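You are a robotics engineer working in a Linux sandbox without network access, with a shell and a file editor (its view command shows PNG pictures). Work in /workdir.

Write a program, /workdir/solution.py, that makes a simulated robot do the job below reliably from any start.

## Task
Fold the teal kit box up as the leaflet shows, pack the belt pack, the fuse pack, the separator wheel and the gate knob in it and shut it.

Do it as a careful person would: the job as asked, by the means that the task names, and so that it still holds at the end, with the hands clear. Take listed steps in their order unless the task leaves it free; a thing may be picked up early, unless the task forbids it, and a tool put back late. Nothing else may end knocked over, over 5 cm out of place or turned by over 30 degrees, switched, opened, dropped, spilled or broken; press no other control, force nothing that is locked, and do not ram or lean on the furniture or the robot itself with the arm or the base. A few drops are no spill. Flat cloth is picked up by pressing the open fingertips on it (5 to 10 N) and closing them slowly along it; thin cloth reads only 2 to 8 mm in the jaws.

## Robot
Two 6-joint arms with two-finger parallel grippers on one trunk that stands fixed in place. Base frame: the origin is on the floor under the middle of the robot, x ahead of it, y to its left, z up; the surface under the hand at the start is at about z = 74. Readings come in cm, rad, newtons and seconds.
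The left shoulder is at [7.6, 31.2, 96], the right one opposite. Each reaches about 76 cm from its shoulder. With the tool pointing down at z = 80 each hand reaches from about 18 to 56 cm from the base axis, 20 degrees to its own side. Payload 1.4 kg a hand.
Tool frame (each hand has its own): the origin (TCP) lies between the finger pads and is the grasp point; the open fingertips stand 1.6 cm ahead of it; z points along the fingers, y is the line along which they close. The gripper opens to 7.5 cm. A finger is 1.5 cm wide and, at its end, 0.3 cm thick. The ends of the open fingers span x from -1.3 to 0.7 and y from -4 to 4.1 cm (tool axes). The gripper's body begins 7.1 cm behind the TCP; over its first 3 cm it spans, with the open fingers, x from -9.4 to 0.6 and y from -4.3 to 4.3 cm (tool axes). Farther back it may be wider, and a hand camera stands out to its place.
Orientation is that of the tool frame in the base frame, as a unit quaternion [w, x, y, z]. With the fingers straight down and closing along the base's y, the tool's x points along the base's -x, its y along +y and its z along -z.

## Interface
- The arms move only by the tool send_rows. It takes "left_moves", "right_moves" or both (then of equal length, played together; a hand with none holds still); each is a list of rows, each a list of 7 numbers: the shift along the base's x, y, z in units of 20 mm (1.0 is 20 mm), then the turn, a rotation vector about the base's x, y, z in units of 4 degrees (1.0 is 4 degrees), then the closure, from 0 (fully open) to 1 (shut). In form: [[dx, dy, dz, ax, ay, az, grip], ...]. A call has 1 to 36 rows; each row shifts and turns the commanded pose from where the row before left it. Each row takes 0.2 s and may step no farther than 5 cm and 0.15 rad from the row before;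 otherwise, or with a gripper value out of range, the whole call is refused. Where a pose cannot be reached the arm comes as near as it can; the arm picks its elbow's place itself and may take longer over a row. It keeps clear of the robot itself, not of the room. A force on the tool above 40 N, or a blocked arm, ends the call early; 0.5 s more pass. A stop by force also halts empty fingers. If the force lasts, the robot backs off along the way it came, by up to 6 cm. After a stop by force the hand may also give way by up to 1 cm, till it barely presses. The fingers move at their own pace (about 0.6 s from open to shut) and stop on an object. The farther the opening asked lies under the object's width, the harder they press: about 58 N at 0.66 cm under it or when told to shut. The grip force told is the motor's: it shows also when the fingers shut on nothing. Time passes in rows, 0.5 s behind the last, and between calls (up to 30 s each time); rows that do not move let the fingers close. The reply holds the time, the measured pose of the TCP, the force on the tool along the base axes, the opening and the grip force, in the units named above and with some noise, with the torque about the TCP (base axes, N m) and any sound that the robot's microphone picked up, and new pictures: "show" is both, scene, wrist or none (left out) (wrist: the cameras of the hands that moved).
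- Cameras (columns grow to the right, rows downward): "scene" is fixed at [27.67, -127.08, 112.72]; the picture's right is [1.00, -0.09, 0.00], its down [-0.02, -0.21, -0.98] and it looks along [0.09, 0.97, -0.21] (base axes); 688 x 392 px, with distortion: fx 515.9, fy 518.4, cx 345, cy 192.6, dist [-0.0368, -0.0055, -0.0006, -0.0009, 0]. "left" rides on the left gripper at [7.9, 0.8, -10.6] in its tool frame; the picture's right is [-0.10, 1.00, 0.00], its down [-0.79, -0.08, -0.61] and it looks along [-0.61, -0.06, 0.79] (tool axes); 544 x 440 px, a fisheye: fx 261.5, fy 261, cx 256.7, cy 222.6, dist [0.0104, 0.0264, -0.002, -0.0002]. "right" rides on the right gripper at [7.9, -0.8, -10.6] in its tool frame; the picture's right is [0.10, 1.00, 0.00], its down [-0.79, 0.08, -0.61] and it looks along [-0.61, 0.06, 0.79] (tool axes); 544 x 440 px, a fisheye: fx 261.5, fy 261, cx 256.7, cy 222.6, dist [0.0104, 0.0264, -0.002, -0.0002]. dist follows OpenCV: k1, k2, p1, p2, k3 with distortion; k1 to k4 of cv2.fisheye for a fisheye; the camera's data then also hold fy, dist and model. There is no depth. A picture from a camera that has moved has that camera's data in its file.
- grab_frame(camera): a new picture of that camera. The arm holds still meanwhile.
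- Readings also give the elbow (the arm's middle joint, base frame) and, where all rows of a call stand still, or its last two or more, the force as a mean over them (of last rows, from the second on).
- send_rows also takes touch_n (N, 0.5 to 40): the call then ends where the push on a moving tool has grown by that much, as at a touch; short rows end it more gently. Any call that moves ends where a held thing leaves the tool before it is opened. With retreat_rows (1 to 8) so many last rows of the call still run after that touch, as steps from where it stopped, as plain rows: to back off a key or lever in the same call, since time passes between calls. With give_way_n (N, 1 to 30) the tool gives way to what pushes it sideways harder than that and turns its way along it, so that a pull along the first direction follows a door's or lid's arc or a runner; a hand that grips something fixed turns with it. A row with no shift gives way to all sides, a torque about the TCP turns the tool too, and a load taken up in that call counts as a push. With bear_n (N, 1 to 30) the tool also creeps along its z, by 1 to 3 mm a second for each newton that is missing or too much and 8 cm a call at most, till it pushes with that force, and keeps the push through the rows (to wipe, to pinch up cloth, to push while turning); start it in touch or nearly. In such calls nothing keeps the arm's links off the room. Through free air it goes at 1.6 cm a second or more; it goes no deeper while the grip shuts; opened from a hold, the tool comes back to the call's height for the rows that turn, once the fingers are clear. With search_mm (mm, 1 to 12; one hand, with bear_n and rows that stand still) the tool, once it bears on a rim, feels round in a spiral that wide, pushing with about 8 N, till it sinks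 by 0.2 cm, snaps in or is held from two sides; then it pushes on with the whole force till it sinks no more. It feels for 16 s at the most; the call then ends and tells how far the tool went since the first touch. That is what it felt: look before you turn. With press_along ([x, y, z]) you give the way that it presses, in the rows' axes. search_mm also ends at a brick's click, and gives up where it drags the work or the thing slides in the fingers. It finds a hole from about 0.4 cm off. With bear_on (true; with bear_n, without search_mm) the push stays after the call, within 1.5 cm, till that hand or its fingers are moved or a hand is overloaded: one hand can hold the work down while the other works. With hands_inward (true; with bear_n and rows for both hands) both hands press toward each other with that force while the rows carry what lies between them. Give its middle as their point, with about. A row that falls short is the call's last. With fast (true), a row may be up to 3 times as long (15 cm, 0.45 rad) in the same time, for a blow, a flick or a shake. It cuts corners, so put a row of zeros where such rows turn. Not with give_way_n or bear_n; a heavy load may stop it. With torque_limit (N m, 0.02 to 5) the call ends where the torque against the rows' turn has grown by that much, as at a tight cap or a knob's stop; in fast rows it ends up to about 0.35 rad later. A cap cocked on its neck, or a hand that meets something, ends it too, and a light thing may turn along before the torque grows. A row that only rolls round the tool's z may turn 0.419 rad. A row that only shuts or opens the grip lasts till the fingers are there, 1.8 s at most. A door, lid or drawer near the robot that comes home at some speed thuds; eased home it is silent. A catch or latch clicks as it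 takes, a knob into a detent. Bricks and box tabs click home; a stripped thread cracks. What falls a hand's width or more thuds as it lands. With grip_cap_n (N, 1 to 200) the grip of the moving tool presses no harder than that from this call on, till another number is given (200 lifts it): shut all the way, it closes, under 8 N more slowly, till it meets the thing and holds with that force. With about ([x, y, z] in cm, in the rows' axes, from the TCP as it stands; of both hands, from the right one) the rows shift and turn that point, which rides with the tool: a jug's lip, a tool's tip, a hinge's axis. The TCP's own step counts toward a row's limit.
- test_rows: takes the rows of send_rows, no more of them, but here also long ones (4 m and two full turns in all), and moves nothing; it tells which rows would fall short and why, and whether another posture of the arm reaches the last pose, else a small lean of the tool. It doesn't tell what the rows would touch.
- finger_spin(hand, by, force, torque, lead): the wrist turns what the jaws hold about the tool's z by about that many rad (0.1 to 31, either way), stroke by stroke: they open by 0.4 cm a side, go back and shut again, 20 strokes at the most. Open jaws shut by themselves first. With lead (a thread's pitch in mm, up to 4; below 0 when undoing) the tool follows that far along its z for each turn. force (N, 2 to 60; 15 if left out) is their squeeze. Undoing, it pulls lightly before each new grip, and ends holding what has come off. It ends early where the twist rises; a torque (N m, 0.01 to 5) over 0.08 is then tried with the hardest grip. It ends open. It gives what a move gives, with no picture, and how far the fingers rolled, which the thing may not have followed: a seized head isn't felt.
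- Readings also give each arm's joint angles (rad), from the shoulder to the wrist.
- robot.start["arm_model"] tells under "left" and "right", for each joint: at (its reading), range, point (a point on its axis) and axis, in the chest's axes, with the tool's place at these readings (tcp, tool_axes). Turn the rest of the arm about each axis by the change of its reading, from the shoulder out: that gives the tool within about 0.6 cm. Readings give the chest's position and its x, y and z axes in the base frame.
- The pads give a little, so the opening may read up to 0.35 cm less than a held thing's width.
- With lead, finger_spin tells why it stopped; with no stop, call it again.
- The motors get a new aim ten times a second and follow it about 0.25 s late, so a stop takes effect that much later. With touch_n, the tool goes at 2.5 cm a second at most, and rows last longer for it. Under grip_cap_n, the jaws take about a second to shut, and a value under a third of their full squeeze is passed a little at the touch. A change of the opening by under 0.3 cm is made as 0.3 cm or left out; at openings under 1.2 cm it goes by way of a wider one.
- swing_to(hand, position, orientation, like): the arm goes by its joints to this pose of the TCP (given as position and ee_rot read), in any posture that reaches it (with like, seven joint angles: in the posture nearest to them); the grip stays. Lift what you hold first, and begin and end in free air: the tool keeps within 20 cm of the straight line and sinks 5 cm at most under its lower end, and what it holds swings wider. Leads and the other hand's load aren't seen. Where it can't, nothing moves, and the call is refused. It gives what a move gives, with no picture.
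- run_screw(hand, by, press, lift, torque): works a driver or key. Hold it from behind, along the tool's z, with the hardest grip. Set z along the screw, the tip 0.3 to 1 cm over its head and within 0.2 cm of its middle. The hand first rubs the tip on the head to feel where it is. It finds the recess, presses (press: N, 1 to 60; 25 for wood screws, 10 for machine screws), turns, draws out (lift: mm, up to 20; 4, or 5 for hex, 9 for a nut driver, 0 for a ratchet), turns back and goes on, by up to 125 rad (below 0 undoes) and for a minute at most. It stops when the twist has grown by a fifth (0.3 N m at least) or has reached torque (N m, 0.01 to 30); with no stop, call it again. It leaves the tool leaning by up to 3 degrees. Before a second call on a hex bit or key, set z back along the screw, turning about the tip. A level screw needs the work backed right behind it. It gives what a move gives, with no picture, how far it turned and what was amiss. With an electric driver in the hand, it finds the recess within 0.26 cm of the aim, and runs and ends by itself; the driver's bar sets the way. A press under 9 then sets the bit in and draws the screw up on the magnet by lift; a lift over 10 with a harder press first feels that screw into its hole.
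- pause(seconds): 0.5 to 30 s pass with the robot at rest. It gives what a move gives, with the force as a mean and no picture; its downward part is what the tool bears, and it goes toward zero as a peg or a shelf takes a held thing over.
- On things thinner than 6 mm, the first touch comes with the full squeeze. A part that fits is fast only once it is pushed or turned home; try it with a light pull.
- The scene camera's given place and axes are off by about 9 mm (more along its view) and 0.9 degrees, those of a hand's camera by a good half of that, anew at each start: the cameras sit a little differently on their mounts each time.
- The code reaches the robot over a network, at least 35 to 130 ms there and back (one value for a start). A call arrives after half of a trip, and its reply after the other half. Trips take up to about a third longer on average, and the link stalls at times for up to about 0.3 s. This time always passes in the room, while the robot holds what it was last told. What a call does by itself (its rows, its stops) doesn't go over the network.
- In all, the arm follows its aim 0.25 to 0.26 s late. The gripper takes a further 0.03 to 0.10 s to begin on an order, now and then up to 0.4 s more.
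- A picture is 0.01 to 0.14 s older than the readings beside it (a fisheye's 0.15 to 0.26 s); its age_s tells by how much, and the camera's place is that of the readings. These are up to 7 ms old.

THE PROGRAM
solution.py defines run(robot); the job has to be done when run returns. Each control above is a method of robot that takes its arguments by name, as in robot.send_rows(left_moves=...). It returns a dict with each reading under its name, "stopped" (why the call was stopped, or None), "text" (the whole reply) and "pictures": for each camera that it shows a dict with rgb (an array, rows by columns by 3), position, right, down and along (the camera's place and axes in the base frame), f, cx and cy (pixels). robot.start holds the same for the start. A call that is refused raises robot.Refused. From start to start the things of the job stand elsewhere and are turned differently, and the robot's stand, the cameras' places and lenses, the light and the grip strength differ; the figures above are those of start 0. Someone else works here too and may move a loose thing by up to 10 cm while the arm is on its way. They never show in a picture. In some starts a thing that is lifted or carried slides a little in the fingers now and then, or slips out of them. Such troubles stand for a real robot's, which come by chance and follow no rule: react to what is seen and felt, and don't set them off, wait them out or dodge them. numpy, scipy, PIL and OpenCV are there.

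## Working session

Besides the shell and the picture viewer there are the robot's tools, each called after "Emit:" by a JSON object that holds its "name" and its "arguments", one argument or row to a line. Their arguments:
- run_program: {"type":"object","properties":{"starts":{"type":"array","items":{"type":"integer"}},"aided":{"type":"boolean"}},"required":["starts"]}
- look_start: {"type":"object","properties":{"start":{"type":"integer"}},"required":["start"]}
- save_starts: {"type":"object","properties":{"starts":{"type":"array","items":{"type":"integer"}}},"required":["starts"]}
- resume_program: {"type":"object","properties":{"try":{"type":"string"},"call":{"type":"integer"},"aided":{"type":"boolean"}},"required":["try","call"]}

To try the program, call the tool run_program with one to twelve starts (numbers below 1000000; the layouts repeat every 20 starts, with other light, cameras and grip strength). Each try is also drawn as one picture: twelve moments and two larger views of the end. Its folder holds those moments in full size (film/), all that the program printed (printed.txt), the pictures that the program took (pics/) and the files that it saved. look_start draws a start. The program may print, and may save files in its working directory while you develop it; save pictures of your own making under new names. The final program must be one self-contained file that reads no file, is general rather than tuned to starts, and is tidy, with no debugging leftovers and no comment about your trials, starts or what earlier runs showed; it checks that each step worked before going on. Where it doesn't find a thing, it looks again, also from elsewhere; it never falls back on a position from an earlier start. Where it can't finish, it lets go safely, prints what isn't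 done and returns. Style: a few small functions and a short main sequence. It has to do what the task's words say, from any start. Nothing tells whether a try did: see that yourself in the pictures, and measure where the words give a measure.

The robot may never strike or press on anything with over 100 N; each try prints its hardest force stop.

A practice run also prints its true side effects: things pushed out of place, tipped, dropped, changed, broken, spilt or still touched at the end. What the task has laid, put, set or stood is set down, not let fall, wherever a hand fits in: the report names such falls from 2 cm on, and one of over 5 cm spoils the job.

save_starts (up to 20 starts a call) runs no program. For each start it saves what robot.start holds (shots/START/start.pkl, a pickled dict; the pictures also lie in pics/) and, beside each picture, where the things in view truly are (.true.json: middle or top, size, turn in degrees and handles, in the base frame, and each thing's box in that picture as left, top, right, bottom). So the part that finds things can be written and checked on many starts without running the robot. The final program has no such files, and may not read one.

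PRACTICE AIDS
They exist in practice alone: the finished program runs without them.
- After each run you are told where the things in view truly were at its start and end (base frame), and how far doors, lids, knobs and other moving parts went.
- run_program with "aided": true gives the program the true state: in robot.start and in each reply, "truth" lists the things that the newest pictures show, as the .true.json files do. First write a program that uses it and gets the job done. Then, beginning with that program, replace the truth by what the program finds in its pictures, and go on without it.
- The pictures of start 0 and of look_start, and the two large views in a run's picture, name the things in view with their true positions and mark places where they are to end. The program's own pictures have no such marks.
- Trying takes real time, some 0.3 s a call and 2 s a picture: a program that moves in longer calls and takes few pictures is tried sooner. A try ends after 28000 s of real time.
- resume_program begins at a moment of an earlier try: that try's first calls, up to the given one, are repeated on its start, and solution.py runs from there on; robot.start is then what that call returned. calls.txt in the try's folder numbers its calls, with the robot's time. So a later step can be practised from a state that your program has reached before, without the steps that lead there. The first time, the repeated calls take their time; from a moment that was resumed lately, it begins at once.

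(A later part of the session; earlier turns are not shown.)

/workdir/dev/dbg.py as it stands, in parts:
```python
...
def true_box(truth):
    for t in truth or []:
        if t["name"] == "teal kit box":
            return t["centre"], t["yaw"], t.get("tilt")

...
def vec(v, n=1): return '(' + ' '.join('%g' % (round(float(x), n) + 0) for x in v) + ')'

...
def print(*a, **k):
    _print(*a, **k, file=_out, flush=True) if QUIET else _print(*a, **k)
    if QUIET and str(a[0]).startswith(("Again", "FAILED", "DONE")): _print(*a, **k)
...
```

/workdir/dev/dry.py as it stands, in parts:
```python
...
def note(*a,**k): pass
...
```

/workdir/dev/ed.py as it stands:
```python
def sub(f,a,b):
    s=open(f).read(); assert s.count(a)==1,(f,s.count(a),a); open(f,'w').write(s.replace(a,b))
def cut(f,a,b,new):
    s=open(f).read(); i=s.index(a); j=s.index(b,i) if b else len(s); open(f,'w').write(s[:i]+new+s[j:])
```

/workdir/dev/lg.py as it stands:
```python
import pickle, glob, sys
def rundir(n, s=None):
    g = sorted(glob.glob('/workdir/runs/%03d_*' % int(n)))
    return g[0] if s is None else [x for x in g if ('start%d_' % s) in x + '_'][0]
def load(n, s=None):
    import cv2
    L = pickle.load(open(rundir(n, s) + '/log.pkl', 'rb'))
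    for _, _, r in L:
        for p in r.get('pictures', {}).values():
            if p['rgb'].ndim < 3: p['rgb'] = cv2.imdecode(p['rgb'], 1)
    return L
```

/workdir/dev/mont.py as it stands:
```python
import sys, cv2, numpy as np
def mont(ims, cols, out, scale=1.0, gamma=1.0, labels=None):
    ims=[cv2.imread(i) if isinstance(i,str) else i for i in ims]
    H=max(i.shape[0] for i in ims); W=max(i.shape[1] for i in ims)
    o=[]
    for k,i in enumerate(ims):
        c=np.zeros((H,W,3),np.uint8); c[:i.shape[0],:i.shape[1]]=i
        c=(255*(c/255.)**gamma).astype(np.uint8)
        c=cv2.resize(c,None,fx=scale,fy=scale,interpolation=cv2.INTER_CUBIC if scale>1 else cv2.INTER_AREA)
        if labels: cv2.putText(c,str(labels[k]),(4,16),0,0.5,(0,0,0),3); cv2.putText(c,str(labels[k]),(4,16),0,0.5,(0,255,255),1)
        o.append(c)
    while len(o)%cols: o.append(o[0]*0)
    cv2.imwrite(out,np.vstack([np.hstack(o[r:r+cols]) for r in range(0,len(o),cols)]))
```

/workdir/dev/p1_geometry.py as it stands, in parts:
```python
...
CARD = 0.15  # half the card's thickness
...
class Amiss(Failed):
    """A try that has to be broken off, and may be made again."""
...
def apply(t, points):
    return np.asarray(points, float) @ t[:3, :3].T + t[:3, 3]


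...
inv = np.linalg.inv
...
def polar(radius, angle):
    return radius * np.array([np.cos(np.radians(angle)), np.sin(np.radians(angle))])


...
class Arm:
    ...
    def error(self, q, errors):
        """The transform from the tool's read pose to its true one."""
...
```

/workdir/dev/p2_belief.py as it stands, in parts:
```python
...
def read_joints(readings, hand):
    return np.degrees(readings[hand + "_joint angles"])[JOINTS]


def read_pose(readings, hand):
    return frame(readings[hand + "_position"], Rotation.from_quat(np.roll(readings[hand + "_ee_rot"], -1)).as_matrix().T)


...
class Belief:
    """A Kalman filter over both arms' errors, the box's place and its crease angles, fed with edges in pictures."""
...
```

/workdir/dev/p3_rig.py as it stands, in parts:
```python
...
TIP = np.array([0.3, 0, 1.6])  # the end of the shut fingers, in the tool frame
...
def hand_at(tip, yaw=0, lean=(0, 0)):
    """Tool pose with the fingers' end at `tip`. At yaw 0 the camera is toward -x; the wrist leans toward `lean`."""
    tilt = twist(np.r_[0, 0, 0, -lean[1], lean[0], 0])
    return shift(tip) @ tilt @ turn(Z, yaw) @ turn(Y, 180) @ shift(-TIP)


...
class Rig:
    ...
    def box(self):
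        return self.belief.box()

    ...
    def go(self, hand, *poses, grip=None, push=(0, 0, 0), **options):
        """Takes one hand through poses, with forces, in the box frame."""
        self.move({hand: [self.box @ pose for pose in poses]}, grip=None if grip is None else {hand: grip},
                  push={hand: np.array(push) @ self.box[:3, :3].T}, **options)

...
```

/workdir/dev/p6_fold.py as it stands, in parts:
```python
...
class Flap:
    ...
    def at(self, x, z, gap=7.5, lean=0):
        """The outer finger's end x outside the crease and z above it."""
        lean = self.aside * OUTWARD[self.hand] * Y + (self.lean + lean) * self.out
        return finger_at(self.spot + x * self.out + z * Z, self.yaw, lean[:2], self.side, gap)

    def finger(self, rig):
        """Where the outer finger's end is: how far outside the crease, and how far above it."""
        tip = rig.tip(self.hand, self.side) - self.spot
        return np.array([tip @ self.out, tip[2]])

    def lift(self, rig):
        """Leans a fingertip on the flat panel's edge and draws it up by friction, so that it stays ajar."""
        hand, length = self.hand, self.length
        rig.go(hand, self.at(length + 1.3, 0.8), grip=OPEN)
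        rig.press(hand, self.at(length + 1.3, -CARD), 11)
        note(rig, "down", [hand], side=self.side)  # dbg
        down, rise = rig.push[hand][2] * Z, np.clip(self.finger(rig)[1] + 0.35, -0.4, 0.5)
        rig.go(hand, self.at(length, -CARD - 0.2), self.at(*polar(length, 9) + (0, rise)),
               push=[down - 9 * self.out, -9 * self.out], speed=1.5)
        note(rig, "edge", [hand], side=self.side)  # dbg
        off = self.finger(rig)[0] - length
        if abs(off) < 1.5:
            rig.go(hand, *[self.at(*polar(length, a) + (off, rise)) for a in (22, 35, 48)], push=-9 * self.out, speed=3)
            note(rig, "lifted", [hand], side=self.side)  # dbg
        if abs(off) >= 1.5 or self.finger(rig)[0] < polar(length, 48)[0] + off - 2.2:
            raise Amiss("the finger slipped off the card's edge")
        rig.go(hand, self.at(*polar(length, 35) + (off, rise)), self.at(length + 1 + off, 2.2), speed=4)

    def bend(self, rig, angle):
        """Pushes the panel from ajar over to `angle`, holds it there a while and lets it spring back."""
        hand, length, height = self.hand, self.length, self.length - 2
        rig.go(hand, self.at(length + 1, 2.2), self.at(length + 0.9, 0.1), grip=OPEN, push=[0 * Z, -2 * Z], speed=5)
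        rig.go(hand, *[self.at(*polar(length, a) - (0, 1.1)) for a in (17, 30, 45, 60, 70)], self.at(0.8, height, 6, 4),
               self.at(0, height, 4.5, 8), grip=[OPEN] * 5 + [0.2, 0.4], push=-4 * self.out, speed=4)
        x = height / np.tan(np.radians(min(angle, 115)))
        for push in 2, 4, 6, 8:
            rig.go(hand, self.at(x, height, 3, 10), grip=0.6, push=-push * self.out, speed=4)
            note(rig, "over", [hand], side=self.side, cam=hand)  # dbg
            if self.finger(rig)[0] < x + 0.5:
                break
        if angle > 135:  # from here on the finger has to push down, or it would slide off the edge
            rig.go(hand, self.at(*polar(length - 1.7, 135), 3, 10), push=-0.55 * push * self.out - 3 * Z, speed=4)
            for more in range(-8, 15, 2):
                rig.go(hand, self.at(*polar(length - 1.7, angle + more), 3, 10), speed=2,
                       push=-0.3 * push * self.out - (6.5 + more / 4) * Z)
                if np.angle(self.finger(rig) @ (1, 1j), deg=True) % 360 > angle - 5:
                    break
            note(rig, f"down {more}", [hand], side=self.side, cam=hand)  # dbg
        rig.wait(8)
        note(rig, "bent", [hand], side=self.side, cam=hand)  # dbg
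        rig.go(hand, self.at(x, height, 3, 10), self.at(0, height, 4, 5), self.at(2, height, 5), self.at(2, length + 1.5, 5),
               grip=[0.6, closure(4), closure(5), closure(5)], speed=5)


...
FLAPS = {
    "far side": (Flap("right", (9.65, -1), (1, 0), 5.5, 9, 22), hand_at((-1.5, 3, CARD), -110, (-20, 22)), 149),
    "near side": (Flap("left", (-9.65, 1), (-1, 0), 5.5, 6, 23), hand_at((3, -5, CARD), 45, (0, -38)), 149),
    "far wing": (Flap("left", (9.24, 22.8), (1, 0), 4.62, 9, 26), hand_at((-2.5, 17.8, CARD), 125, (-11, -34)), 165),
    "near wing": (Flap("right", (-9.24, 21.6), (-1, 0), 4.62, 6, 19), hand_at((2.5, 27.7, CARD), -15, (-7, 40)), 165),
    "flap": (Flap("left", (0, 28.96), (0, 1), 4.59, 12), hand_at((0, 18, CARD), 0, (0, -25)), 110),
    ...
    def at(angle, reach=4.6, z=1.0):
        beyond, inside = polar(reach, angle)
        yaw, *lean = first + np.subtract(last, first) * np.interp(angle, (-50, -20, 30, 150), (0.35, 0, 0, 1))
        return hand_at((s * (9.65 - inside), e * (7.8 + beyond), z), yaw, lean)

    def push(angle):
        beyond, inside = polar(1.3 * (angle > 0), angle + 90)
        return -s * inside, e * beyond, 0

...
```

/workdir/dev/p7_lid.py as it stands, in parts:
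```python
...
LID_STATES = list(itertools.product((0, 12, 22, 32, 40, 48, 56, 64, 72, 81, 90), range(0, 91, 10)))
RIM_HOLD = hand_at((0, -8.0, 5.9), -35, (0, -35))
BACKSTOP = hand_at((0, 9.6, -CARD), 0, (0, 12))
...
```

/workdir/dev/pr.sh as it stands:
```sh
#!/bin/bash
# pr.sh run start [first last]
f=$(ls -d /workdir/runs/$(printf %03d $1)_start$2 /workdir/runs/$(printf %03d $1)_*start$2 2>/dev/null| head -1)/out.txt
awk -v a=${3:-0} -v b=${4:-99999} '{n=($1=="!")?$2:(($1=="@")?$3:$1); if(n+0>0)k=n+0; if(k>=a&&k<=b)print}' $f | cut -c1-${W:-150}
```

```bash
cd /workdir/dev; python3 - <<'EOF'
from ed import *
f='p6_fold.py'
sub(f,'5.5, 9, 22)','5.5, 10.5, 22)'); sub(f,'5.5, 6, 23)','5.5, 10.5, 23)'); sub(f,'4.62, 9, 26)','4.62, 10.5, 26)'); sub(f,'4.62, 6, 19)','4.62, 10.5, 19)')
EOF
for a in "4 -dx=-1.2 -da=4" "4 -dx=-1.2 -da=-4" "2 -dx=7.5 -da=3" "2 -dx=1.2 -da=-4 -dy=-2"; do echo "== $a"; ./dry.py $a | cut -c1-200 | grep "fold_flap\|FAIL" | grep -v "{'elbow': (3[5-9], [0-9]*, '[a-z]*')}" ; done
```

```text
== 4 -dx=-1.2 -da=4
  near side fold_flap:198>lift:129 rows 4 {'plate': (1.1, 3, 'aim', 'left')}
  near side fold_flap:198>lift:130>press:150 rows 4 {'plate': (0.4, 3, 'aim', 'left')}
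  near side fold_flap:198>lift:130>press:150 rows 2 {'plate': (0.3, 1, 'aim', 'left')}
  near side fold_flap:198>lift:133 rows 15 {'plate': (0.7, 0, 'aim', 'left')}
  near side fold_flap:200>bend:147 rows 4 {'plate': (1.0, 3, 'aim', 'left')}
  near side fold_flap:200>bend:148 rows 14 {'plate': (1.5, 0, 'pose', 'left')}
  far wing fold_flap:196>hold:37>press:150 rows 2 {'plate': (1.6, 1, 'aim', 'right')}
  near wing fold_flap:198>lift:129 rows 4 {'plate': (1.3, 3, 'aim', 'right')}
  near wing fold_flap:198>lift:130>press:150 rows 4 {'plate': (0.5, 3, 'aim', 'right')}
  near wing fold_flap:198>lift:130>press:150 rows 2 {'plate': (0.3, 1, 'aim', 'right')}
  near wing fold_flap:198>lift:133 rows 15 {'plate': (0.7, 0, 'aim', 'right')}
  near wing fold_flap:198>lift:142 rows 8 {'plate': (1.7, 7, 'aim', 'right')}
  near wing fold_flap:200>bend:147 rows 4 {'plate': (1.2, 3, 'aim', 'right')}
  near wing fold_flap:200>bend:148 rows 14 {'plate': (1.6, 0, 'pose', 'right')}
  flap fold_flap:198>lift:138 rows 6 {'apart': (4.3, 5, 'aim', 22, 11)}
== 4 -dx=-1.2 -da=-4
  near side fold_flap:198>lift:129 rows 4 {'plate': (1.5, 3, 'aim', 'left')}
  near side fold_flap:198>lift:130>press:150 rows 4 {'plate': (0.8, 3, 'aim', 'left')}
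  near side fold_flap:198>lift:133 rows 15 {'plate': (1.0, 0, 'aim', 'left')}
  near side fold_flap:200>bend:147 rows 4 {'plate': (1.5, 3, 'aim', 'left')}
== 2 -dx=7.5 -da=3
  far side fold_flap:194>enter:29 rows 12 {'lim': (3, 6, 'right', 3), 'elbow': (35, 8, 'right')}
  far side fold_flap:196>hold:35>enter:29 rows 15 {'apart': (2.7, 14, 'aim', 82, 89)}
  far side fold_flap:196>hold:36 rows 4 {'apart': (3.7, 0, 'aim', 82, 89)}
  far side fold_flap:198>lift:129 rows 4 {'elbow': (37, 3, 'right'), 'leaf': (0.9, 3, 'right')}
  far side fold_flap:198>lift:130>press:150 rows 4 {'leaf': (0.6, 3, 'right')}
  far side fold_flap:198>lift:133 rows 17 {'apart': (4.3, 2, 'pose', 82, 89), 'elbow': (36, 2, 'right'), 'leaf': (0.5, 0, 'right')}
  far side fold_flap:198>lift:138 rows 9 {'apart': (4.4, 8, 'aim', 82, 77), 'lim': (0, 6, 'right', 3), 'elbow': (35, 6, 'right')}
  far side fold_flap:198>lift:142 rows 10 {'lim': (3, 0, 'right', 3), 'elbow': (37, 2, 'right')}
  far side fold_flap:200>bend:147 rows 6 {'elbow': (36, 4, 'right'), 'leaf': (1.0, 5, 'right')}
  far side fold_flap:200>bend:148 rows 14 {'apart': (4.4, 2, 'pose', 82, 89), 'lim': (1, 12, 'right', 3), 'elbow': (35, 2, 'right'), 'leaf': (1.1, 0, 'right')}
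  far side fold_flap:200>bend:152 rows 3 {'lim': (2, 0, 'right', 3), 'elbow': (35, 0, 'right')}
  far side fold_flap:200>bend:159 rows 2 {'apart': (4.3, 0, 'pose', 82, 89), 'lim': (3, 0, 'right', 3), 'elbow': (35, 0, 'right')}
  far side fold_flap:200>bend:166 rows 13 {'lim': (4, 0, 'right', 3), 'elbow': (35, 4, 'right')}
  far side fold_flap:203>park:170 rows 25 {'apart': (2.1, 8, 'aim', 82, 89)}
  near side fold_flap:196>hold:35>enter:29 rows 10 {'lim': (4, 6, 'right', 3), 'elbow': (35, 6, 'right')}
  far wing fold_flap:194>enter:29 rows 10 {'lim': (3, 6, 'left', 3), 'elbow': (37, 9, 'left')}
  far wing fold_flap:198>lift:130>press:150 rows 4 {'elbow': (37, 2, 'left'), 'leaf': (1.2, 3, 'left')}
  far wing fold_flap:198>lift:133 rows 15 {'lim': (0, 14, 'left', 3), 'leaf': (1.4, 0, 'left')}
  far wing fold_flap:198>lift:138 rows 6 {'lim': (0, 0, 'left', 3)}
  far wing fold_flap:200>bend:148 rows 14 {'lim': (0, 13, 'left', 3)}
  far wing fold_flap:200>bend:152 rows 2 {'lim': (0, 0, 'left', 3), 'elbow': (35, 1, 'left')}
  far wing fold_flap:200>bend:157 rows 3 {'lim': (0, 0, 'left', 3), 'elbow': (35, 0, 'left')}
  far wing fold_flap:200>bend:159 rows 4 {'lim': (3, 0, 'left', 3), 'elbow': (37, 0, 'left')}
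  far wing fold_flap:200>bend:166 rows 12 {'lim': (3, 2, 'left', 3)}
  flap fold_flap:198>lift:138 rows 6 {'apart': (4.0, 5, 'aim', 22, 11)}
== 2 -dx=1.2 -da=-4 -dy=-2
  far wing fold_flap:194>enter:29 rows 10 {'lim': (1, 6, 'left', 3), 'elbow': (37, 8, 'left')}
  far wing fold_flap:200>bend:148 rows 14 {'lim': (2, 13, 'left', 3)}
  far wing fold_flap:200>bend:152 rows 2 {'lim': (1, 1, 'left', 3)}
  far wing fold_flap:200>bend:157 rows 3 {'lim': (4, 0, 'left', 3)}
  far wing fold_flap:200>bend:166 rows 12 {'lim': (4, 4, 'left', 3)}
  flap fold_flap:198>lift:138 rows 6 {'apart': (4.3, 5, 'aim', 22, 11)}
```

```bash
cd /workdir/dev; W=170 ./pr.sh 64 28 595 660; echo; W=170 ./pr.sh 64 30 590 680
```

```text
597 over       l (-0.2 28.2 2.9) off (-0.2 0.2 0.3) F (0 3 2) | newi=98 fl=106 (38.8 -10.7 2 0)
599 bent       l (-0.2 28.2 2.8) off (-0.2 0.1 0.3) F (1 3 2) |  (38.8 -10.7 2 0)
606 seen     t 1045 box (39.6 -11.5 0.6) true (38.8 -11.3 2) | fl 62/61 fawi 99/101 | 251/274 199/254 228/302
@ flap 607
624 dragged  t 1068 box (37.8 -5.2 0.4) true (36.9 -5 1) |  | 237/298 246/243 210/273
Again: there is nothing under the fingers.
637 seen     t 1092 box (38.5 -5.2 0.9) true (36.9 -5 1) | ba -0/-4 li -0/6 fl 62/56 nesi 89/84 newi 98/95 nebaea 88/91 fasi 90/95 | 213/206 173/224 347/451
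@ back_wall 638
Again: there is nothing under the fingers.
649 seen     t 1116 box (38.4 -5.2 0.8) true (36.9 -5 1) | ba -0/-4 li -0/5 fl 62/54 nesi 89/84 newi 98/95 nebaea 88/91 fasi 90/95 fabaea 88/85 | 191/217 214/231 339/397
@ back_wall_ 650
Again: there is nothing under the fingers.

596 seen     t 1082 box (40.1 -11.3 0) true (41.2 -11.4 0) | fl 59/58 | 203/178 187/202 240/246
@ flap 597
615 dragged  t 1108 box (38 -5.1 0.5) true (39.1 -5.4 0) | nebaea 88/90 | 245/276 255/252 213/252
629 pinched 0.28 l (-0.1 30.4 1.9) off (-0.1 0.2 0) F (-3 -1 2)
639 seen     t 1164 box (38.2 -5.8 0.8) true (39.1 -6 0) | ba -0/10 fl 51/51 | 289/267 174/183 320/337
@ back_wall 640
Again: there is nothing under the fingers.
651 seen     t 1188 box (38.2 -5.9 0.8) true (39.1 -6 0) | ba -0/10 | 171/169 174/175 330/328
@ back_wall_ 652
Again: there is nothing under the fingers.
663 seen     t 1213 box (38.2 -5.8 0.9) true (39.1 -6 0) | ba -0/10 | 176/160 172/173 323/330
@ back_wall__ 664
Again: there is nothing under the fingers.
675 seen     t 1237 box (38.1 -5.8 0.8) true (39.1 -6 0) | ba -0/10 fl 51/48 | 176/165 172/170 310/327
@ back_wall___ 676
Again: there is nothing under the fingers.
```

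```bash
cd /workdir/dev; cat tr.py film.py zoom.py; ./tr.py 64:28 624 634; ./tr.py 64:30 616 648
```

```text
#!/usr/bin/env python3
"""tr.py run[:start] first last [hand]: readings of calls (tip by the belief at the last mark before)"""
import sys
exec(compile(open("/workdir/dev/lib.py").read(),"lib","exec"))
a=sys.argv[1].split(':'); s=int(a[1]) if len(a)>1 else None
L=load(a[0],s) if s is not None else load(a[0]); M=pickle.load(open(rundir(a[0],s)+'/marks.pkl','rb'))
n0=int(os.environ.get('N0',0)); f,l=int(sys.argv[2]),int(sys.argv[3])
m=max([m for m in M.values() if m['n']<=f] or M.values(),key=lambda m:m['n']); B=Belief(m['model']); B.x=m['x']
for i in range(f,l+1):
    name,kw,r=L[i-n0]
    if 'left_position' not in r: print(i,name,kw); continue
    hs=[h for h in HANDS if h+'_moves' in kw] or sys.argv[4:5]
    o=f"{i} {name[:5]} t{r['time_s']:.0f}"
    for h in hs:
        P=B.error(h,read_joints(r,h))@read_pose(r,h); p=apply(P,TIP)
        if os.environ.get('BOX'): p=apply(inv(B.box()),p)
        o+=f" {h[0]} n{len(kw.get(h+'_moves',[]))} {p.round(1)} F{np.round(r[h+'_force']).astype(int)} w{r[h+'_grip_width']}"
    print(o,r['stopped'] or '')
from lib import *
import sys
# film.py run first last [cams]
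n,a,b=map(int,sys.argv[1:4]); cams=sys.argv[4].split(',') if len(sys.argv)>4 else ['left','right','scene']
L=load(n, int(os.environ['S']) if 'S' in os.environ else None)
d=rundir(n, int(os.environ['S']) if 'S' in os.environ else None)
M=pickle.load(open(d+'/marks.pkl','rb'))
n0=int(os.environ.get('N0',0))
ims=[];lab=[]
for i,(nm,k,r) in enumerate(L):
    for c,p in r.get('pictures',{}).items():
        if i==0 or not a<=i+n0<=b or c not in cams: continue
        im=p['rgb'][...,::-1]
        if c=='scene': im=cv2.resize(im[120:330,230:490],None,fx=2.09,fy=2.09,interpolation=cv2.INTER_CUBIC)
        ims.append(im); lab.append(f"{i+n0} {c}")
k=len(ims); cols=3 if k<=6 else 4
mont(ims[:12],cols,'/tmp/a.png',1.0 if k<=6 else 0.75,0.8,lab); print(lab)
from lib import *
import sys
# zoom.py run x0 y0 size calls...
a=sys.argv[1].split(':'); L=load(a[0],int(a[1]) if len(a)>1 else None); n0=int(os.environ.get('N0',0)); x0,y0,w=map(int,sys.argv[2:5])
ims=[];lab=[]
for i in map(int,sys.argv[5:]):
    for c,p in L[i-n0][2]['pictures'].items():
        im=p['rgb'][y0:y0+w,x0:x0+w,::-1]; im=np.uint8(255*(im/255.)**0.7)
        ims.append(cv2.resize(im,(480,480),interpolation=cv2.INTER_CUBIC)); lab.append(f"{i} {c}")
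mont(ims,min(3,len(ims)),'/tmp/a.png',1.0,1.0,lab)
624 grab_frame {'camera': 'right'}
625 send_ t1071 l n7 [36.1 29.8 85.1] F[ 4 -1 -1] w0.0 
626 send_ t1074 r n11 [ 36.1 -30.3  85.1] F[ 4  0 -1] w0.0 
627 send_ t1077 r n16 [ 37.5 -13.5  82.7] F[ 4  0 -2] w0.0 
628 pause t1078 
629 grab_frame {'camera': 'right'}
630 send_ t1080 r n1 [ 37.7 -13.4  81.2] F[1 0 1] w0.0 
631 send_ t1081 r n4 [ 37.7 -13.9  79.2] F[0 0 2] w0.0 
632 send_ t1082 r n3 [ 38.  -14.9  78. ] F[-4  0  2] w0.0 
633 send_ t1084 l n4 [36.  29.9 85.1] F[ 2  0 -2] w0.0 
634 send_ t1089 r n21 [ 35.8 -29.9  85.1] F[4 0 0] w0.0 
616 send_ t1110 l n7 [36.  29.9 84.8] F[4 0 0] w0.0 
617 send_ t1113 r n11 [ 36.2 -30.1  84.9] F[ 3 -1  0] w0.0 
618 send_ t1117 r n16 [ 38.  -13.5  82.6] F[ 4  0 -2] w0.0 
619 pause t1118 
620 grab_frame {'camera': 'right'}
621 send_ t1119 r n1 [ 37.9 -13.4  81.1] F[-1 -2  3] w0.0 
622 send_ t1121 r n4 [ 38.  -13.9  79.4] F[0 1 4] w0.0 
623 send_ t1122 r n3 [ 38.  -13.9  79.2] F[-1  0 11] w0.0 
624 send_ t1123 r n1 [ 38.  -13.9  79.2] F[ 0  0 12] w0.0 
625 send_ t1126 l n11 [37.1 28.3 82.5] F[ 4  1 -1] w3.8 
626 pause t1127 
627 grab_frame {'camera': 'left'}
628 send_ t1130 l n10 [37.4 25.  76.1] F[-2 -1  2] w3.8 
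629 send_ t1133 l n1 [37.6 24.9 76.1] F[-3 -2  2] w0.28 
630 send_ t1140 l n31 [37.7 13.1 94.8] F[-4  5 -2] w0.28 
631 pause t1146 
632 send_ t1150 l n16 [37.6 21.7 86.7] F[ 1 -1  0] w0.28 
633 send_ t1151 l n1 [37.7 21.6 86.7] F[1 0 2] w3.77 
634 send_ t1152 l n5 [38.  22.9 90.9] F[ 1 -1 -3] w3.77 
635 send_ t1156 l n13 [35.6 30.  85.2] F[-2 -1  1] w3.77 
636 send_ t1161 r n22 [ 35.8 -29.8  85. ] F[4 0 1] w0.0 
637 send_ t1163 r n8 [ 37.8 -16.2  95.8] F[ 0  0 -2] w7.5 
638 pause t1164 
639 grab_frame {'camera': 'right'}
640 send_ t1170 r n14 [ 35.5 -30.1  85.4] F[-1  0  2] w7.5 
641 send_ t1173 r n16 [ 37.8 -14.2  82.4] F[ 6  0 -2] w0.0 
642 pause t1174 
643 grab_frame {'camera': 'right'}
644 send_ t1176 r n1 [ 37.7 -14.1  81. ] F[ 0 -1  2] w0.0 
645 send_ t1177 r n4 [ 37.8 -14.5  79.4] F[-2  0  5] w0.0 
646 send_ t1178 r n3 [ 38.1 -15.5  78.1] F[-2  0  2] w0.0 
647 send_ t1180 l n4 [35.9 30.1 85. ] F[ 0 -1  0] w3.77 
648 send_ t1185 r n21 [ 35.8 -30.   85. ] F[5 1 0] w0.0 
```

```bash
cd /workdir/dev; cat > t36.py <<'EOF'
exec(open('lib.py').read())
for d in sorted(glob.glob('/workdir/runs/06[24]_*')):
    run,s=map(int,re.findall(r'(\d+)_start(\d+)',d)[0])
    L=pickle.load(open(d+'/log.pkl','rb')); M=pickle.load(open(d+'/marks.pkl','rb'))
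    if 'flap' not in M: continue
    last=-9
    for n in range(M['flap']['n'],len(L)):
        name,kw,r=L[n]
        if 'right_moves' not in kw or r['right_grip_width']>.3: continue
        m=min(M.values(),key=lambda m:(m['n']<n)*1000+abs(m['n']-n)); B=Belief(m['model']); B.x=m['x']
        P=B.error('right',read_joints(r,'right'))@read_pose(r,'right'); 
        if not(78<apply(P,TIP)[2]<81.6 and 28<np.degrees(np.arcsin(P[1,2]))<42): continue
        T=next(true_box(L[k][2]['truth']) for k in range(n,0,-1) if true_box(L[k][2].get('truth')))
        T2=next((true_box(L[k][2]['truth']) for k in range(m['n'],0,-1) if true_box(L[k][2].get('truth'))))
        p=apply(inv(B.box()),apply(P,TIP)); p[1]-=T[0][1]-T2[0][1]
        if n>last+1: print('\n',run,s,n,end=' ')
        last=n; print(vec(p[1:]),'F%.0f'%r['right_force'][2],end=' ')
EOF
python3 t36.py
```

```text
 62 2 534 (-8.1 7) F2 (-8.5 5.4) F5 (-8.7 5.2) F11 (-8.6 5.2) F14 
 62 2 557 (-8 7) F2 (-8.5 5.4) F4 (-8.6 5.2) F11 (-8.6 5.1) F12 
 62 2 654 (-8.1 6.8) F1 (-8.6 5.4) F4 (-8.7 5.2) F12 
 62 4 505 (-8 6.7) F2 (-8.3 5.4) F8 (-8.4 5.3) F11 (-8.4 5.3) F13 
 62 4 528 (-8.1 6.8) F1 (-8.3 5.4) F8 (-8.3 5.3) F11 
 62 4 624 (-8.1 6.7) F2 (-8.2 5.5) F9 (-8.3 5.4) F10 (-8.3 5.4) F13 
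 64 25 551 (-8.1 6.7) F1 (-8.5 5.3) F8 (-8.5 5.2) F11 
 64 25 573 (-8.2 6.8) F2 (-8.5 5.4) F7 (-8.5 5.2) F11 (-8.5 5.2) F11 (-8.5 5.2) F14 
 64 25 695 (-8.3 6.7) F2 (-8.6 5.3) F8 (-8.7 5.2) F9 (-8.6 5.2) F13 
 64 28 630 (-8.2 7) F1 (-8.7 5.1) F2 (-9.8 3.9) F2 
 64 28 642 (-8.1 7) F2 (-8.7 5.2) F5 (-9.7 3.9) F1 
 64 28 654 (-8.4 6.8) F2 (-8.8 5.1) F2 
 64 28 666 (-8.2 6.8) F2 (-8.8 5.1) F2 (-9.8 4) F2 
 64 28 678 (-8.3 7.1) F1 (-8.8 5.2) F2 (-9.9 4) F1 
 64 28 690 (-8.2 6.9) F2 (-8.7 5.1) F1 (-9.8 4) F1 
 64 30 621 (-8.2 6.9) F3 (-8.7 5.3) F4 (-8.7 5.1) F11 (-8.7 5) F12 
 64 30 644 (-8.3 6.8) F2 (-8.6 5.2) F5 (-9.7 4) F2 
 64 30 656 (-8.5 6.7) F1 (-8.9 5) F1 
 64 30 668 (-8.3 6.9) F2 (-8.9 5) F3 
 64 30 680 (-8.3 6.7) F2 (-8.8 5) F2 
 64 30 692 (-8.2 6.6) F2 (-8.5 5.2) F6 (-8.6 5.1) F10 (-8.7 5) F12 
 64 34 533 (-7.9 7.1) F2 (-8.2 5.5) F7 (-8.3 5.4) F11 
 64 34 555 (-8 6.9) F2 (-8.3 5.4) F8 (-8.4 5.3) F11 (-8.4 5.3) F13 
 64 34 652 (-7.9 6.9) F2 (-8.1 5.6) F8 (-8.2 5.5) F10 (-8.2 5.5) F14 
```

```bash
cd /workdir/dev; ls ../runs/064_start30/ ../runs/064_start30/film | head -40; S=30 python3 film.py 64 620 643
```

```text
../runs/064_start30/:
calls.txt
film
film.png
log.pkl
marks.pkl
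out.txt
pics
printed.txt
solution.py

../runs/064_start30/film:
00_0s.png
01_38s.png
02_86s.png
03_128s.png
04_209s.png
05_294s.png
06_459s.png
07_638s.png
08_789s.png
09_922s.png
10_1150s.png
11_1325s.png
['620 right', '627 left', '639 right', '643 right']
```

View /tmp/a.png

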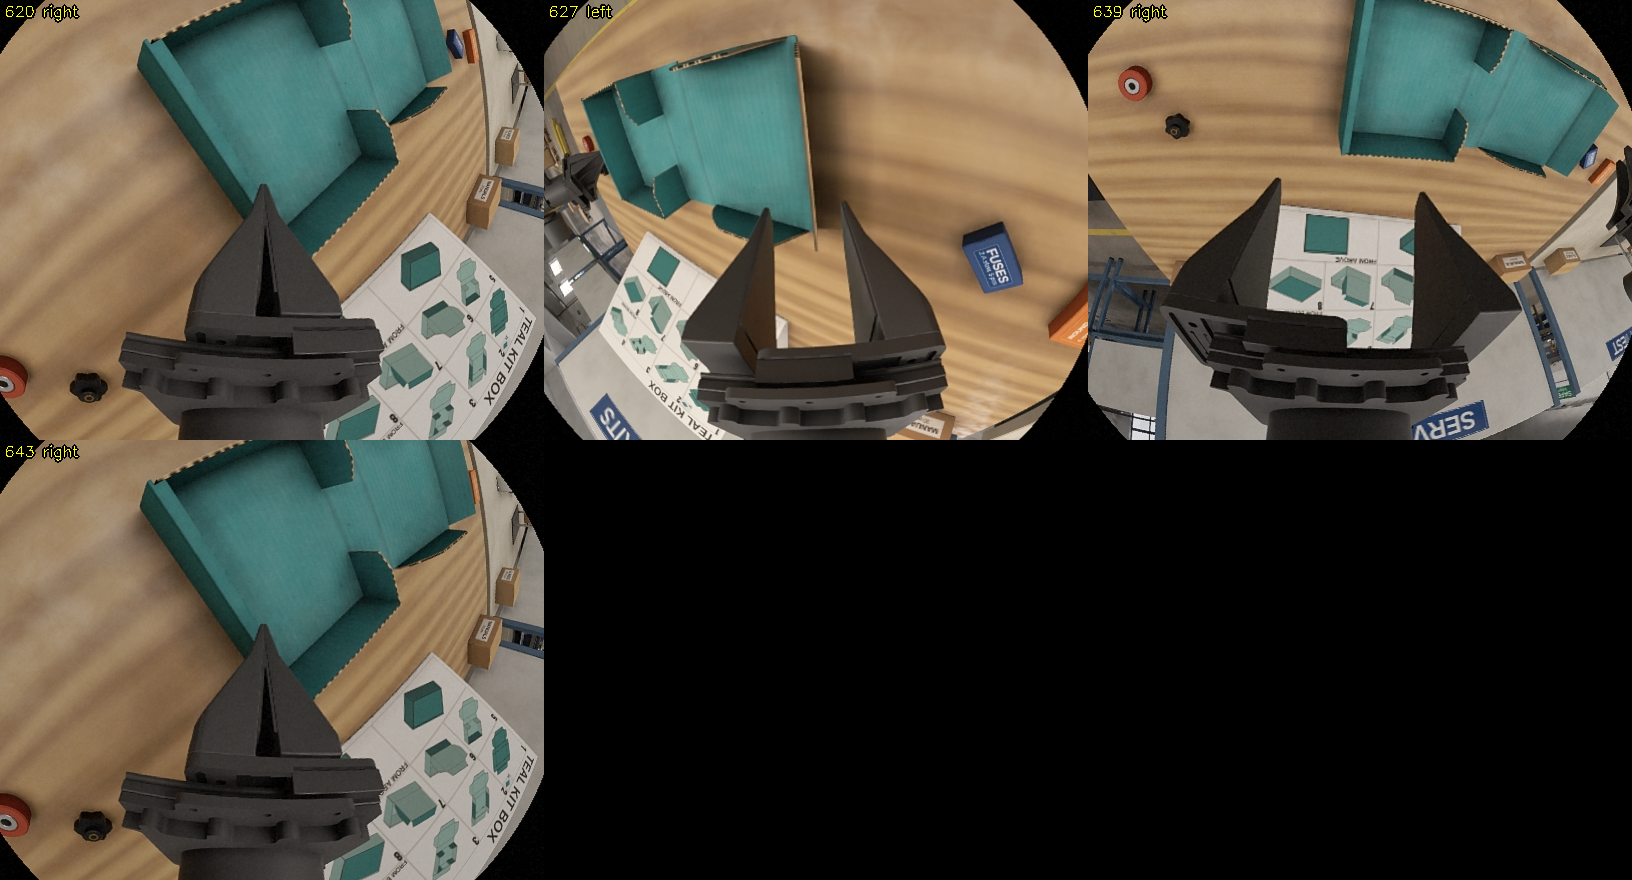

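```bash
cd /workdir/dev; python3 - <<'EOF'
from ed import *
f='p6_fold.py'
sub(f,'5.5, 10.5, 22)','5.5, 9, 22)'); sub(f,'5.5, 10.5, 23)','5.5, 6, 23)'); sub(f,'4.62, 10.5, 26)','4.62, 9, 26)'); sub(f,'4.62, 10.5, 19)','4.62, 6, 19)')
cut(f,'        down, rise = rig.push','    def bend(','''        down, rise = rig.push[hand][2] * Z, np.clip(self.finger(rig)[1] + 0.35, -0.4, 0.5)

        def edge(angle, off=0):  # the finger has to slant like a ramp, or the edge creeps off its end
            return self.at(*polar(length, angle) + (off, rise if angle else -CARD - 0.2), lean=11 - self.lean)

        rig.go(hand, edge(0), edge(9), push=[down - 9 * self.out, -9 * self.out], speed=1.5)
        note(rig, "edge", [hand], side=self.side)  # dbg
        off = self.finger(rig)[0] - length
        if abs(off) < 1.5:
            rig.go(hand, *[edge(angle, off) for angle in (22, 35, 48)], push=-9 * self.out, speed=3)
            note(rig, "lifted", [hand], side=self.side)  # dbg
        if abs(off) >= 1.5 or self.finger(rig)[0] < polar(length, 48)[0] + off - 2.2:
            raise Amiss("the finger slipped off the card's edge")
        rig.go(hand, edge(35, off), self.at(length + 1 + off, 2.2), speed=4)

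''')
sub('p7_lid.py','hand_at((0, -8.0, 5.9), -35','hand_at((0, -7.2, 5.7), -35')
EOF
for a in "4 -dx=-1.2 -da=4" "2 -dx=1.2 -da=-4 -dy=-2"; do echo "== $a"; ./dry.py $a | cut -c1-200 | grep "fold_flap\|FAIL\|hold" | grep -v "{'elbow': (3[5-9], [0-9]*, '[a-z]*')}" ; done;  W=170 ./pr.sh 64 23 290 600
```

```text
== 4 -dx=-1.2 -da=4
  near side fold_flap:201>lift:130>press:150 rows 4 {'plate': (1.5, 3, 'aim', 'left')}
  near side fold_flap:201>lift:137 rows 15 {'plate': (1.6, 0, 'aim', 'left')}
  far wing fold_flap:199>hold:37>press:150 rows 2 {'plate': (1.6, 1, 'aim', 'right')}
  near wing fold_flap:201>lift:130>press:150 rows 4 {'plate': (1.6, 3, 'aim', 'right')}
  near wing fold_flap:201>lift:137 rows 15 {'plate': (1.6, 0, 'aim', 'right')}
  flap fold_flap:201>lift:141 rows 6 {'apart': (4.2, 5, 'aim', 22, 11)}
  raise_back raise_back:55>hold:36 rows 2 {'card': (0.3, 1, 'right', 'front')}
  tuck_flap shut:20>tuck_flap:80>hold:36 rows 2 {'card': (0.3, 1, 'right', 'front')}
== 2 -dx=1.2 -da=-4 -dy=-2
  flap fold_flap:201>lift:141 rows 6 {'apart': (4.3, 5, 'aim', 22, 11)}
  raise_back raise_back:55>hold:36 rows 2 {'card': (0.3, 1, 'right', 'front')}
  tuck_flap shut:20>tuck_flap:80>hold:36 rows 2 {'card': (0.3, 1, 'right', 'front')}
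290 seen     t 500 box (36.7 -8.6 2.8) true (38 -9 3) | fasi 70/70 fabaea 91/90 | 124/114 165/165 219/220
@ far_back_ear 291
302 ear        r (8.8 -3.2 1.4) off (0.3 0.1 0.4) F (-6 -3 3) | fabaea=91 fasi=73 fafrea=172 (38 -9 3 0)
309 seen     t 545 box (36.5 -8.6 2.4) true (38 -8.9 3) | fafrea 89/90 | 109/122 128/141 155/169
@ far_front_ear 310
321 nudge      r (9.5 -7.2 3.3) off (-0.5 -0.2 -0.2) F (9 -1 -2) | fasi=92 fafrea=89 (37.9 -9.1 2 0)
326 nudge      r (-10 -7.2 3.6) off (-0.1 -0.2 0.1) F (-2 -1 4) | nesi=92 fasi=87 (38.2 -9.3 3 0)
334 down       r (-0.1 -20.8 -0.2) off (-0.1 0.1 0.1) F (3 1 12)
335 edge       r (0 -19.2 1) off (0 0.3 0) F (2 -9 -2)
336 lifted     r (0 -16.9 4.8) off (0 0.4 0.2) F (2 -9 4)
340 up         r (-0.2 -8 9.1) off (-0.2 0.5 0.1) F (-1 -2 0) | fr=72 ri=34 in=11 (38.2 -9.3 3 0)
342 over       r (-0.2 -3.4 6) off (-0.2 0.6 0.4) F (0 -1 6) | fr=90 ri=70 in=17 (38.2 -9.3 3 0)
344 low        r (-0.6 -5 1.7) off (0.2 0.1 0.4) F (1 -2 8) | ri=97 in=53 fasi=90 (38.2 -9.3 3 0)
   ! 348 ['stopped in row 3 (right hand): the held thing left the tool; the commanded pose is now the measured one']
   ! 350 ['stopped in row 3 (right hand): the held thing left the tool; the commanded pose is now the measured one']
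   ! 352 ['stopped in row 3 (right hand): the held thing left the tool; the commanded pose is now the measured one']
   ! 353 ['stopped in row 1 (right hand): the held thing left the tool; the commanded pose is now the measured one']
354 pinch 0.85 r (-0.7 -7.5 2.2) off (0.1 0.1 0.1) F (-1 0 -2) | ri=70 in=110 (38.1 -9.5 3 0)
359 pushed 0.87 r (-1.3 -7.7 1.2) off (-0.5 -0.3 0.2) F (-2 -1 34) |  (38.1 -9.5 3 0)
364 resync     r (-1.7 -21.2 10.8) off (0.1 -0.2 -0.1) F (1 0 -2)
366 resync     l (1.1 38.7 10.8) off (-0.1 -0.2 -0.1) F (-3 0 -1)
369 seen     t 660 box (36.9 -10 3.7) true (38.4 -10.4 4) | fr 52/51 ri 52/54 in 62/60 nesi 91/92 fasi 87/87 fafrea 88/91 | 240/235 188/222 298/287
@ rolled 370
373 seen     t 667 box (36.8 -10 3.8) true (38.4 -10.4 4) | ri 52/46 in 62/69 fafrea 88/91 | 170/164 287/280
@ front_wall 374
380 over       r (-0.4 -5 5.9) off (-0.4 -1.1 -0.1) F (-3 -6 6) | fr=57 ri=52 in=62 fasi=87 (38.4 -10.4 4 0)
   ! 382 ['stopped in row 14 (right hand): the force on the tool passed its limit at 43 N (the readings are from after the stop); the commanded pose is now the m']
Again: a move was stopped.
385 resync     r (-0.9 -15.9 11.1) off (1.4 4.1 0.2) F (14 15 -6)
387 resync     l (1.9 39.7 10.6) off (0 -0.2 -0.2) F (0 -1 -3)
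390 seen     t 705 box (33.3 -22.2 35.5) true (34.8 -22.6 36) | fr 37/34 ri 40/51 in 64/57 ba 4/0 fafrea 85/87 | 1/176 89/98 253/232
@ front_wall_ 391
394 things sepa d1.0 (38.6 -36.2 45) (-1.4 0.4) gate d0.8 (44.6 -36.5 101) (-1.4 0.3)
402 things gate d0.7 (44.4 -36.6 45) (-1.6 0.2) sepa d0.4 (39.9 -42.5 90) (-1.5 0.3)
418 dragged  t 750 box (36.3 -9.8 7.3) true (37.8 -10.3 7) | fr 30/30 ri 43/52 in 64/55 ba 4/0 fafrea 84/72 | 287/324 263/244 330/323
435 dragged  t 773 box (37.4 -9.2 0.2) true (38.8 -9.6 0) | ri 43/55 in 64/52 ba 4/0 fafrea 84/75 | 326/330 233/221 333/318
444 over       r (-0.3 -4.8 6) off (-0.3 -0.8 0) F (-3 -6 6) | fr=34 ri=56 in=66 (38.8 -9.6 0 0)
446 low        r (-1 -5.4 1.4) off (-0.2 -0.4 0.1) F (0 -1 5) | nefrea=94 fr=24 ri=82 in=96 fafrea=94 (38.8 -9.6 0 0)
453 pinch 0.45 r (-1 -7.7 2) off (-0.2 0 -0.1) F (2 1 -2) | nefrea=98 fr=26 ri=78 fafrea=97 (38.8 -9.7 0 0)
458 pushed 0.0 r (-1.3 -8.2 0.4) off (-0.5 -0.4 -0.6) F (-2 -1 12) | nefrea=91 ri=84 in=100 fafrea=89 (38.8 -9.7 0 0)
466 seen     t 829 box (37.3 -8.9 0.2) true (38.7 -9.1 0) | fr 26/35 ri 77/44 in 96/22 nefrea 99/99 fasi 72/74 fafrea 97/79 | 219/222 213/224 299/332
@ rolled 467
470 seen     t 837 box (37.3 -8.9 0.2) true (38.7 -9.1 0) | fr 26/35 ri 77/44 in 96/22 fafrea 97/96 | 234/204 320/311
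@ front_wall__ 471
479 over       r (-0.1 -4.4 5.9) off (-0.1 -0.4 -0.1) F (-2 -1 2) | ba=3 nefrea=100 ri=76 in=96 fasi=72 fafrea=97 (38.7 -9.1 0 0)
481 low        r (-0.9 -5.3 1.3) off (-0.1 -0.3 0) F (-1 -1 4) | nefrea=94 ri=83 fafrea=89 (38.7 -9.2 0 0)
488 pinch 0.46 r (-0.7 -7.7 1.9) off (0.1 0 -0.2) F (3 2 -2) | nefrea=96 ri=79 (38.7 -9.2 0 0)
493 pushed 0.0 r (-1.4 -8.5 0.3) off (-0.6 -0.7 -0.7) F (1 1 14) | nefrea=90 fr=1 ri=87 (38.7 -9.2 0 0)
501 seen     t 893 box (37.1 -8.1 0.1) true (38.6 -8.2 0) | fr 22/22 ri 52/59 in 64/58 ba 3/0 nefrea 90/90 fafrea 89/90 | 204/228 218/198 332/325
@ rolled 502
505 seen     t 901 box (37.1 -8.1 0) true (38.6 -8.2 0) | ri 52/57 in 64/60 ba 3/0 | 220/212 333/344
@ front_wall___ 506
513 over       r (-0.3 -4.7 5.8) off (-0.3 -0.8 -0.2) F (-3 -3 2) | fr=26 ri=60 in=70 (38.6 -8.3 0 0)
515 low        r (-0.9 -5.3 1.3) off (-0.1 -0.3 0) F (1 -1 4) | nefrea=93 fr=19 ri=81 in=97 (38.6 -8.3 0 0)
522 pinch 0.49 r (-1 -7.9 1.8) off (-0.2 -0.2 -0.3) F (4 2 -2) |  (38.6 -8.3 0 0)
527 pushed 0.0 r (-1.3 -8.5 0.3) off (-0.5 -0.7 -0.7) F (-1 -1 14) | nefrea=90 fr=2 ri=86 (38.6 -8.3 0 0)
535 seen     t 956 box (37.1 -7.7 -0.1) true (38.5 -7.8 0) | ri 52/57 in 64/60 ba 3/0 | 205/190 218/207 337/336
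@ rolled 536
539 seen     t 964 box (37.1 -7.7 -0.1) true (38.5 -7.8 0) | ri 52/56 in 64/61 ba 3/0 | 231/213 343/347
@ front_wall____ 540
547 over       r (-0.4 -4.8 5.7) off (-0.4 -0.8 -0.3) F (-4 -4 3) | fr=26 ri=61 in=70 (38.5 -7.8 0 0)
549 low        r (-1 -5.4 1.3) off (-0.2 -0.4 0) F (0 -2 4) | fr=17 ri=82 in=97 (38.5 -7.8 0 0)
556 pinch 0.57 r (-1 -7.9 1.8) off (-0.2 -0.2 -0.3) F (4 2 -2) | nefrea=93 ri=78 (38.5 -7.8 0 0)
561 pushed 0.0 r (-1.5 -8.4 0.3) off (-0.7 -0.6 -0.7) F (-1 -1 15) | nefrea=90 fr=1 ri=85 (38.5 -7.9 0 0)
569 seen     t 1019 box (37 -7.3 -0.2) true (38.4 -7.3 0) | ri 52/57 in 64/61 ba 3/0 | 206/172 221/205 337/342
@ rolled 570
573 seen     t 1026 box (36.9 -7.2 -0.1) true (38.4 -7.3 0) | ri 52/55 ba 3/0 | 225/215 345/344
@ front_wall_____ 574
FAILED ['run:1621', 'job:1489', 'fold_up:1477', 'lock_front:1329', 'repeat:1024'] Failed('the front wall does not lock')
```

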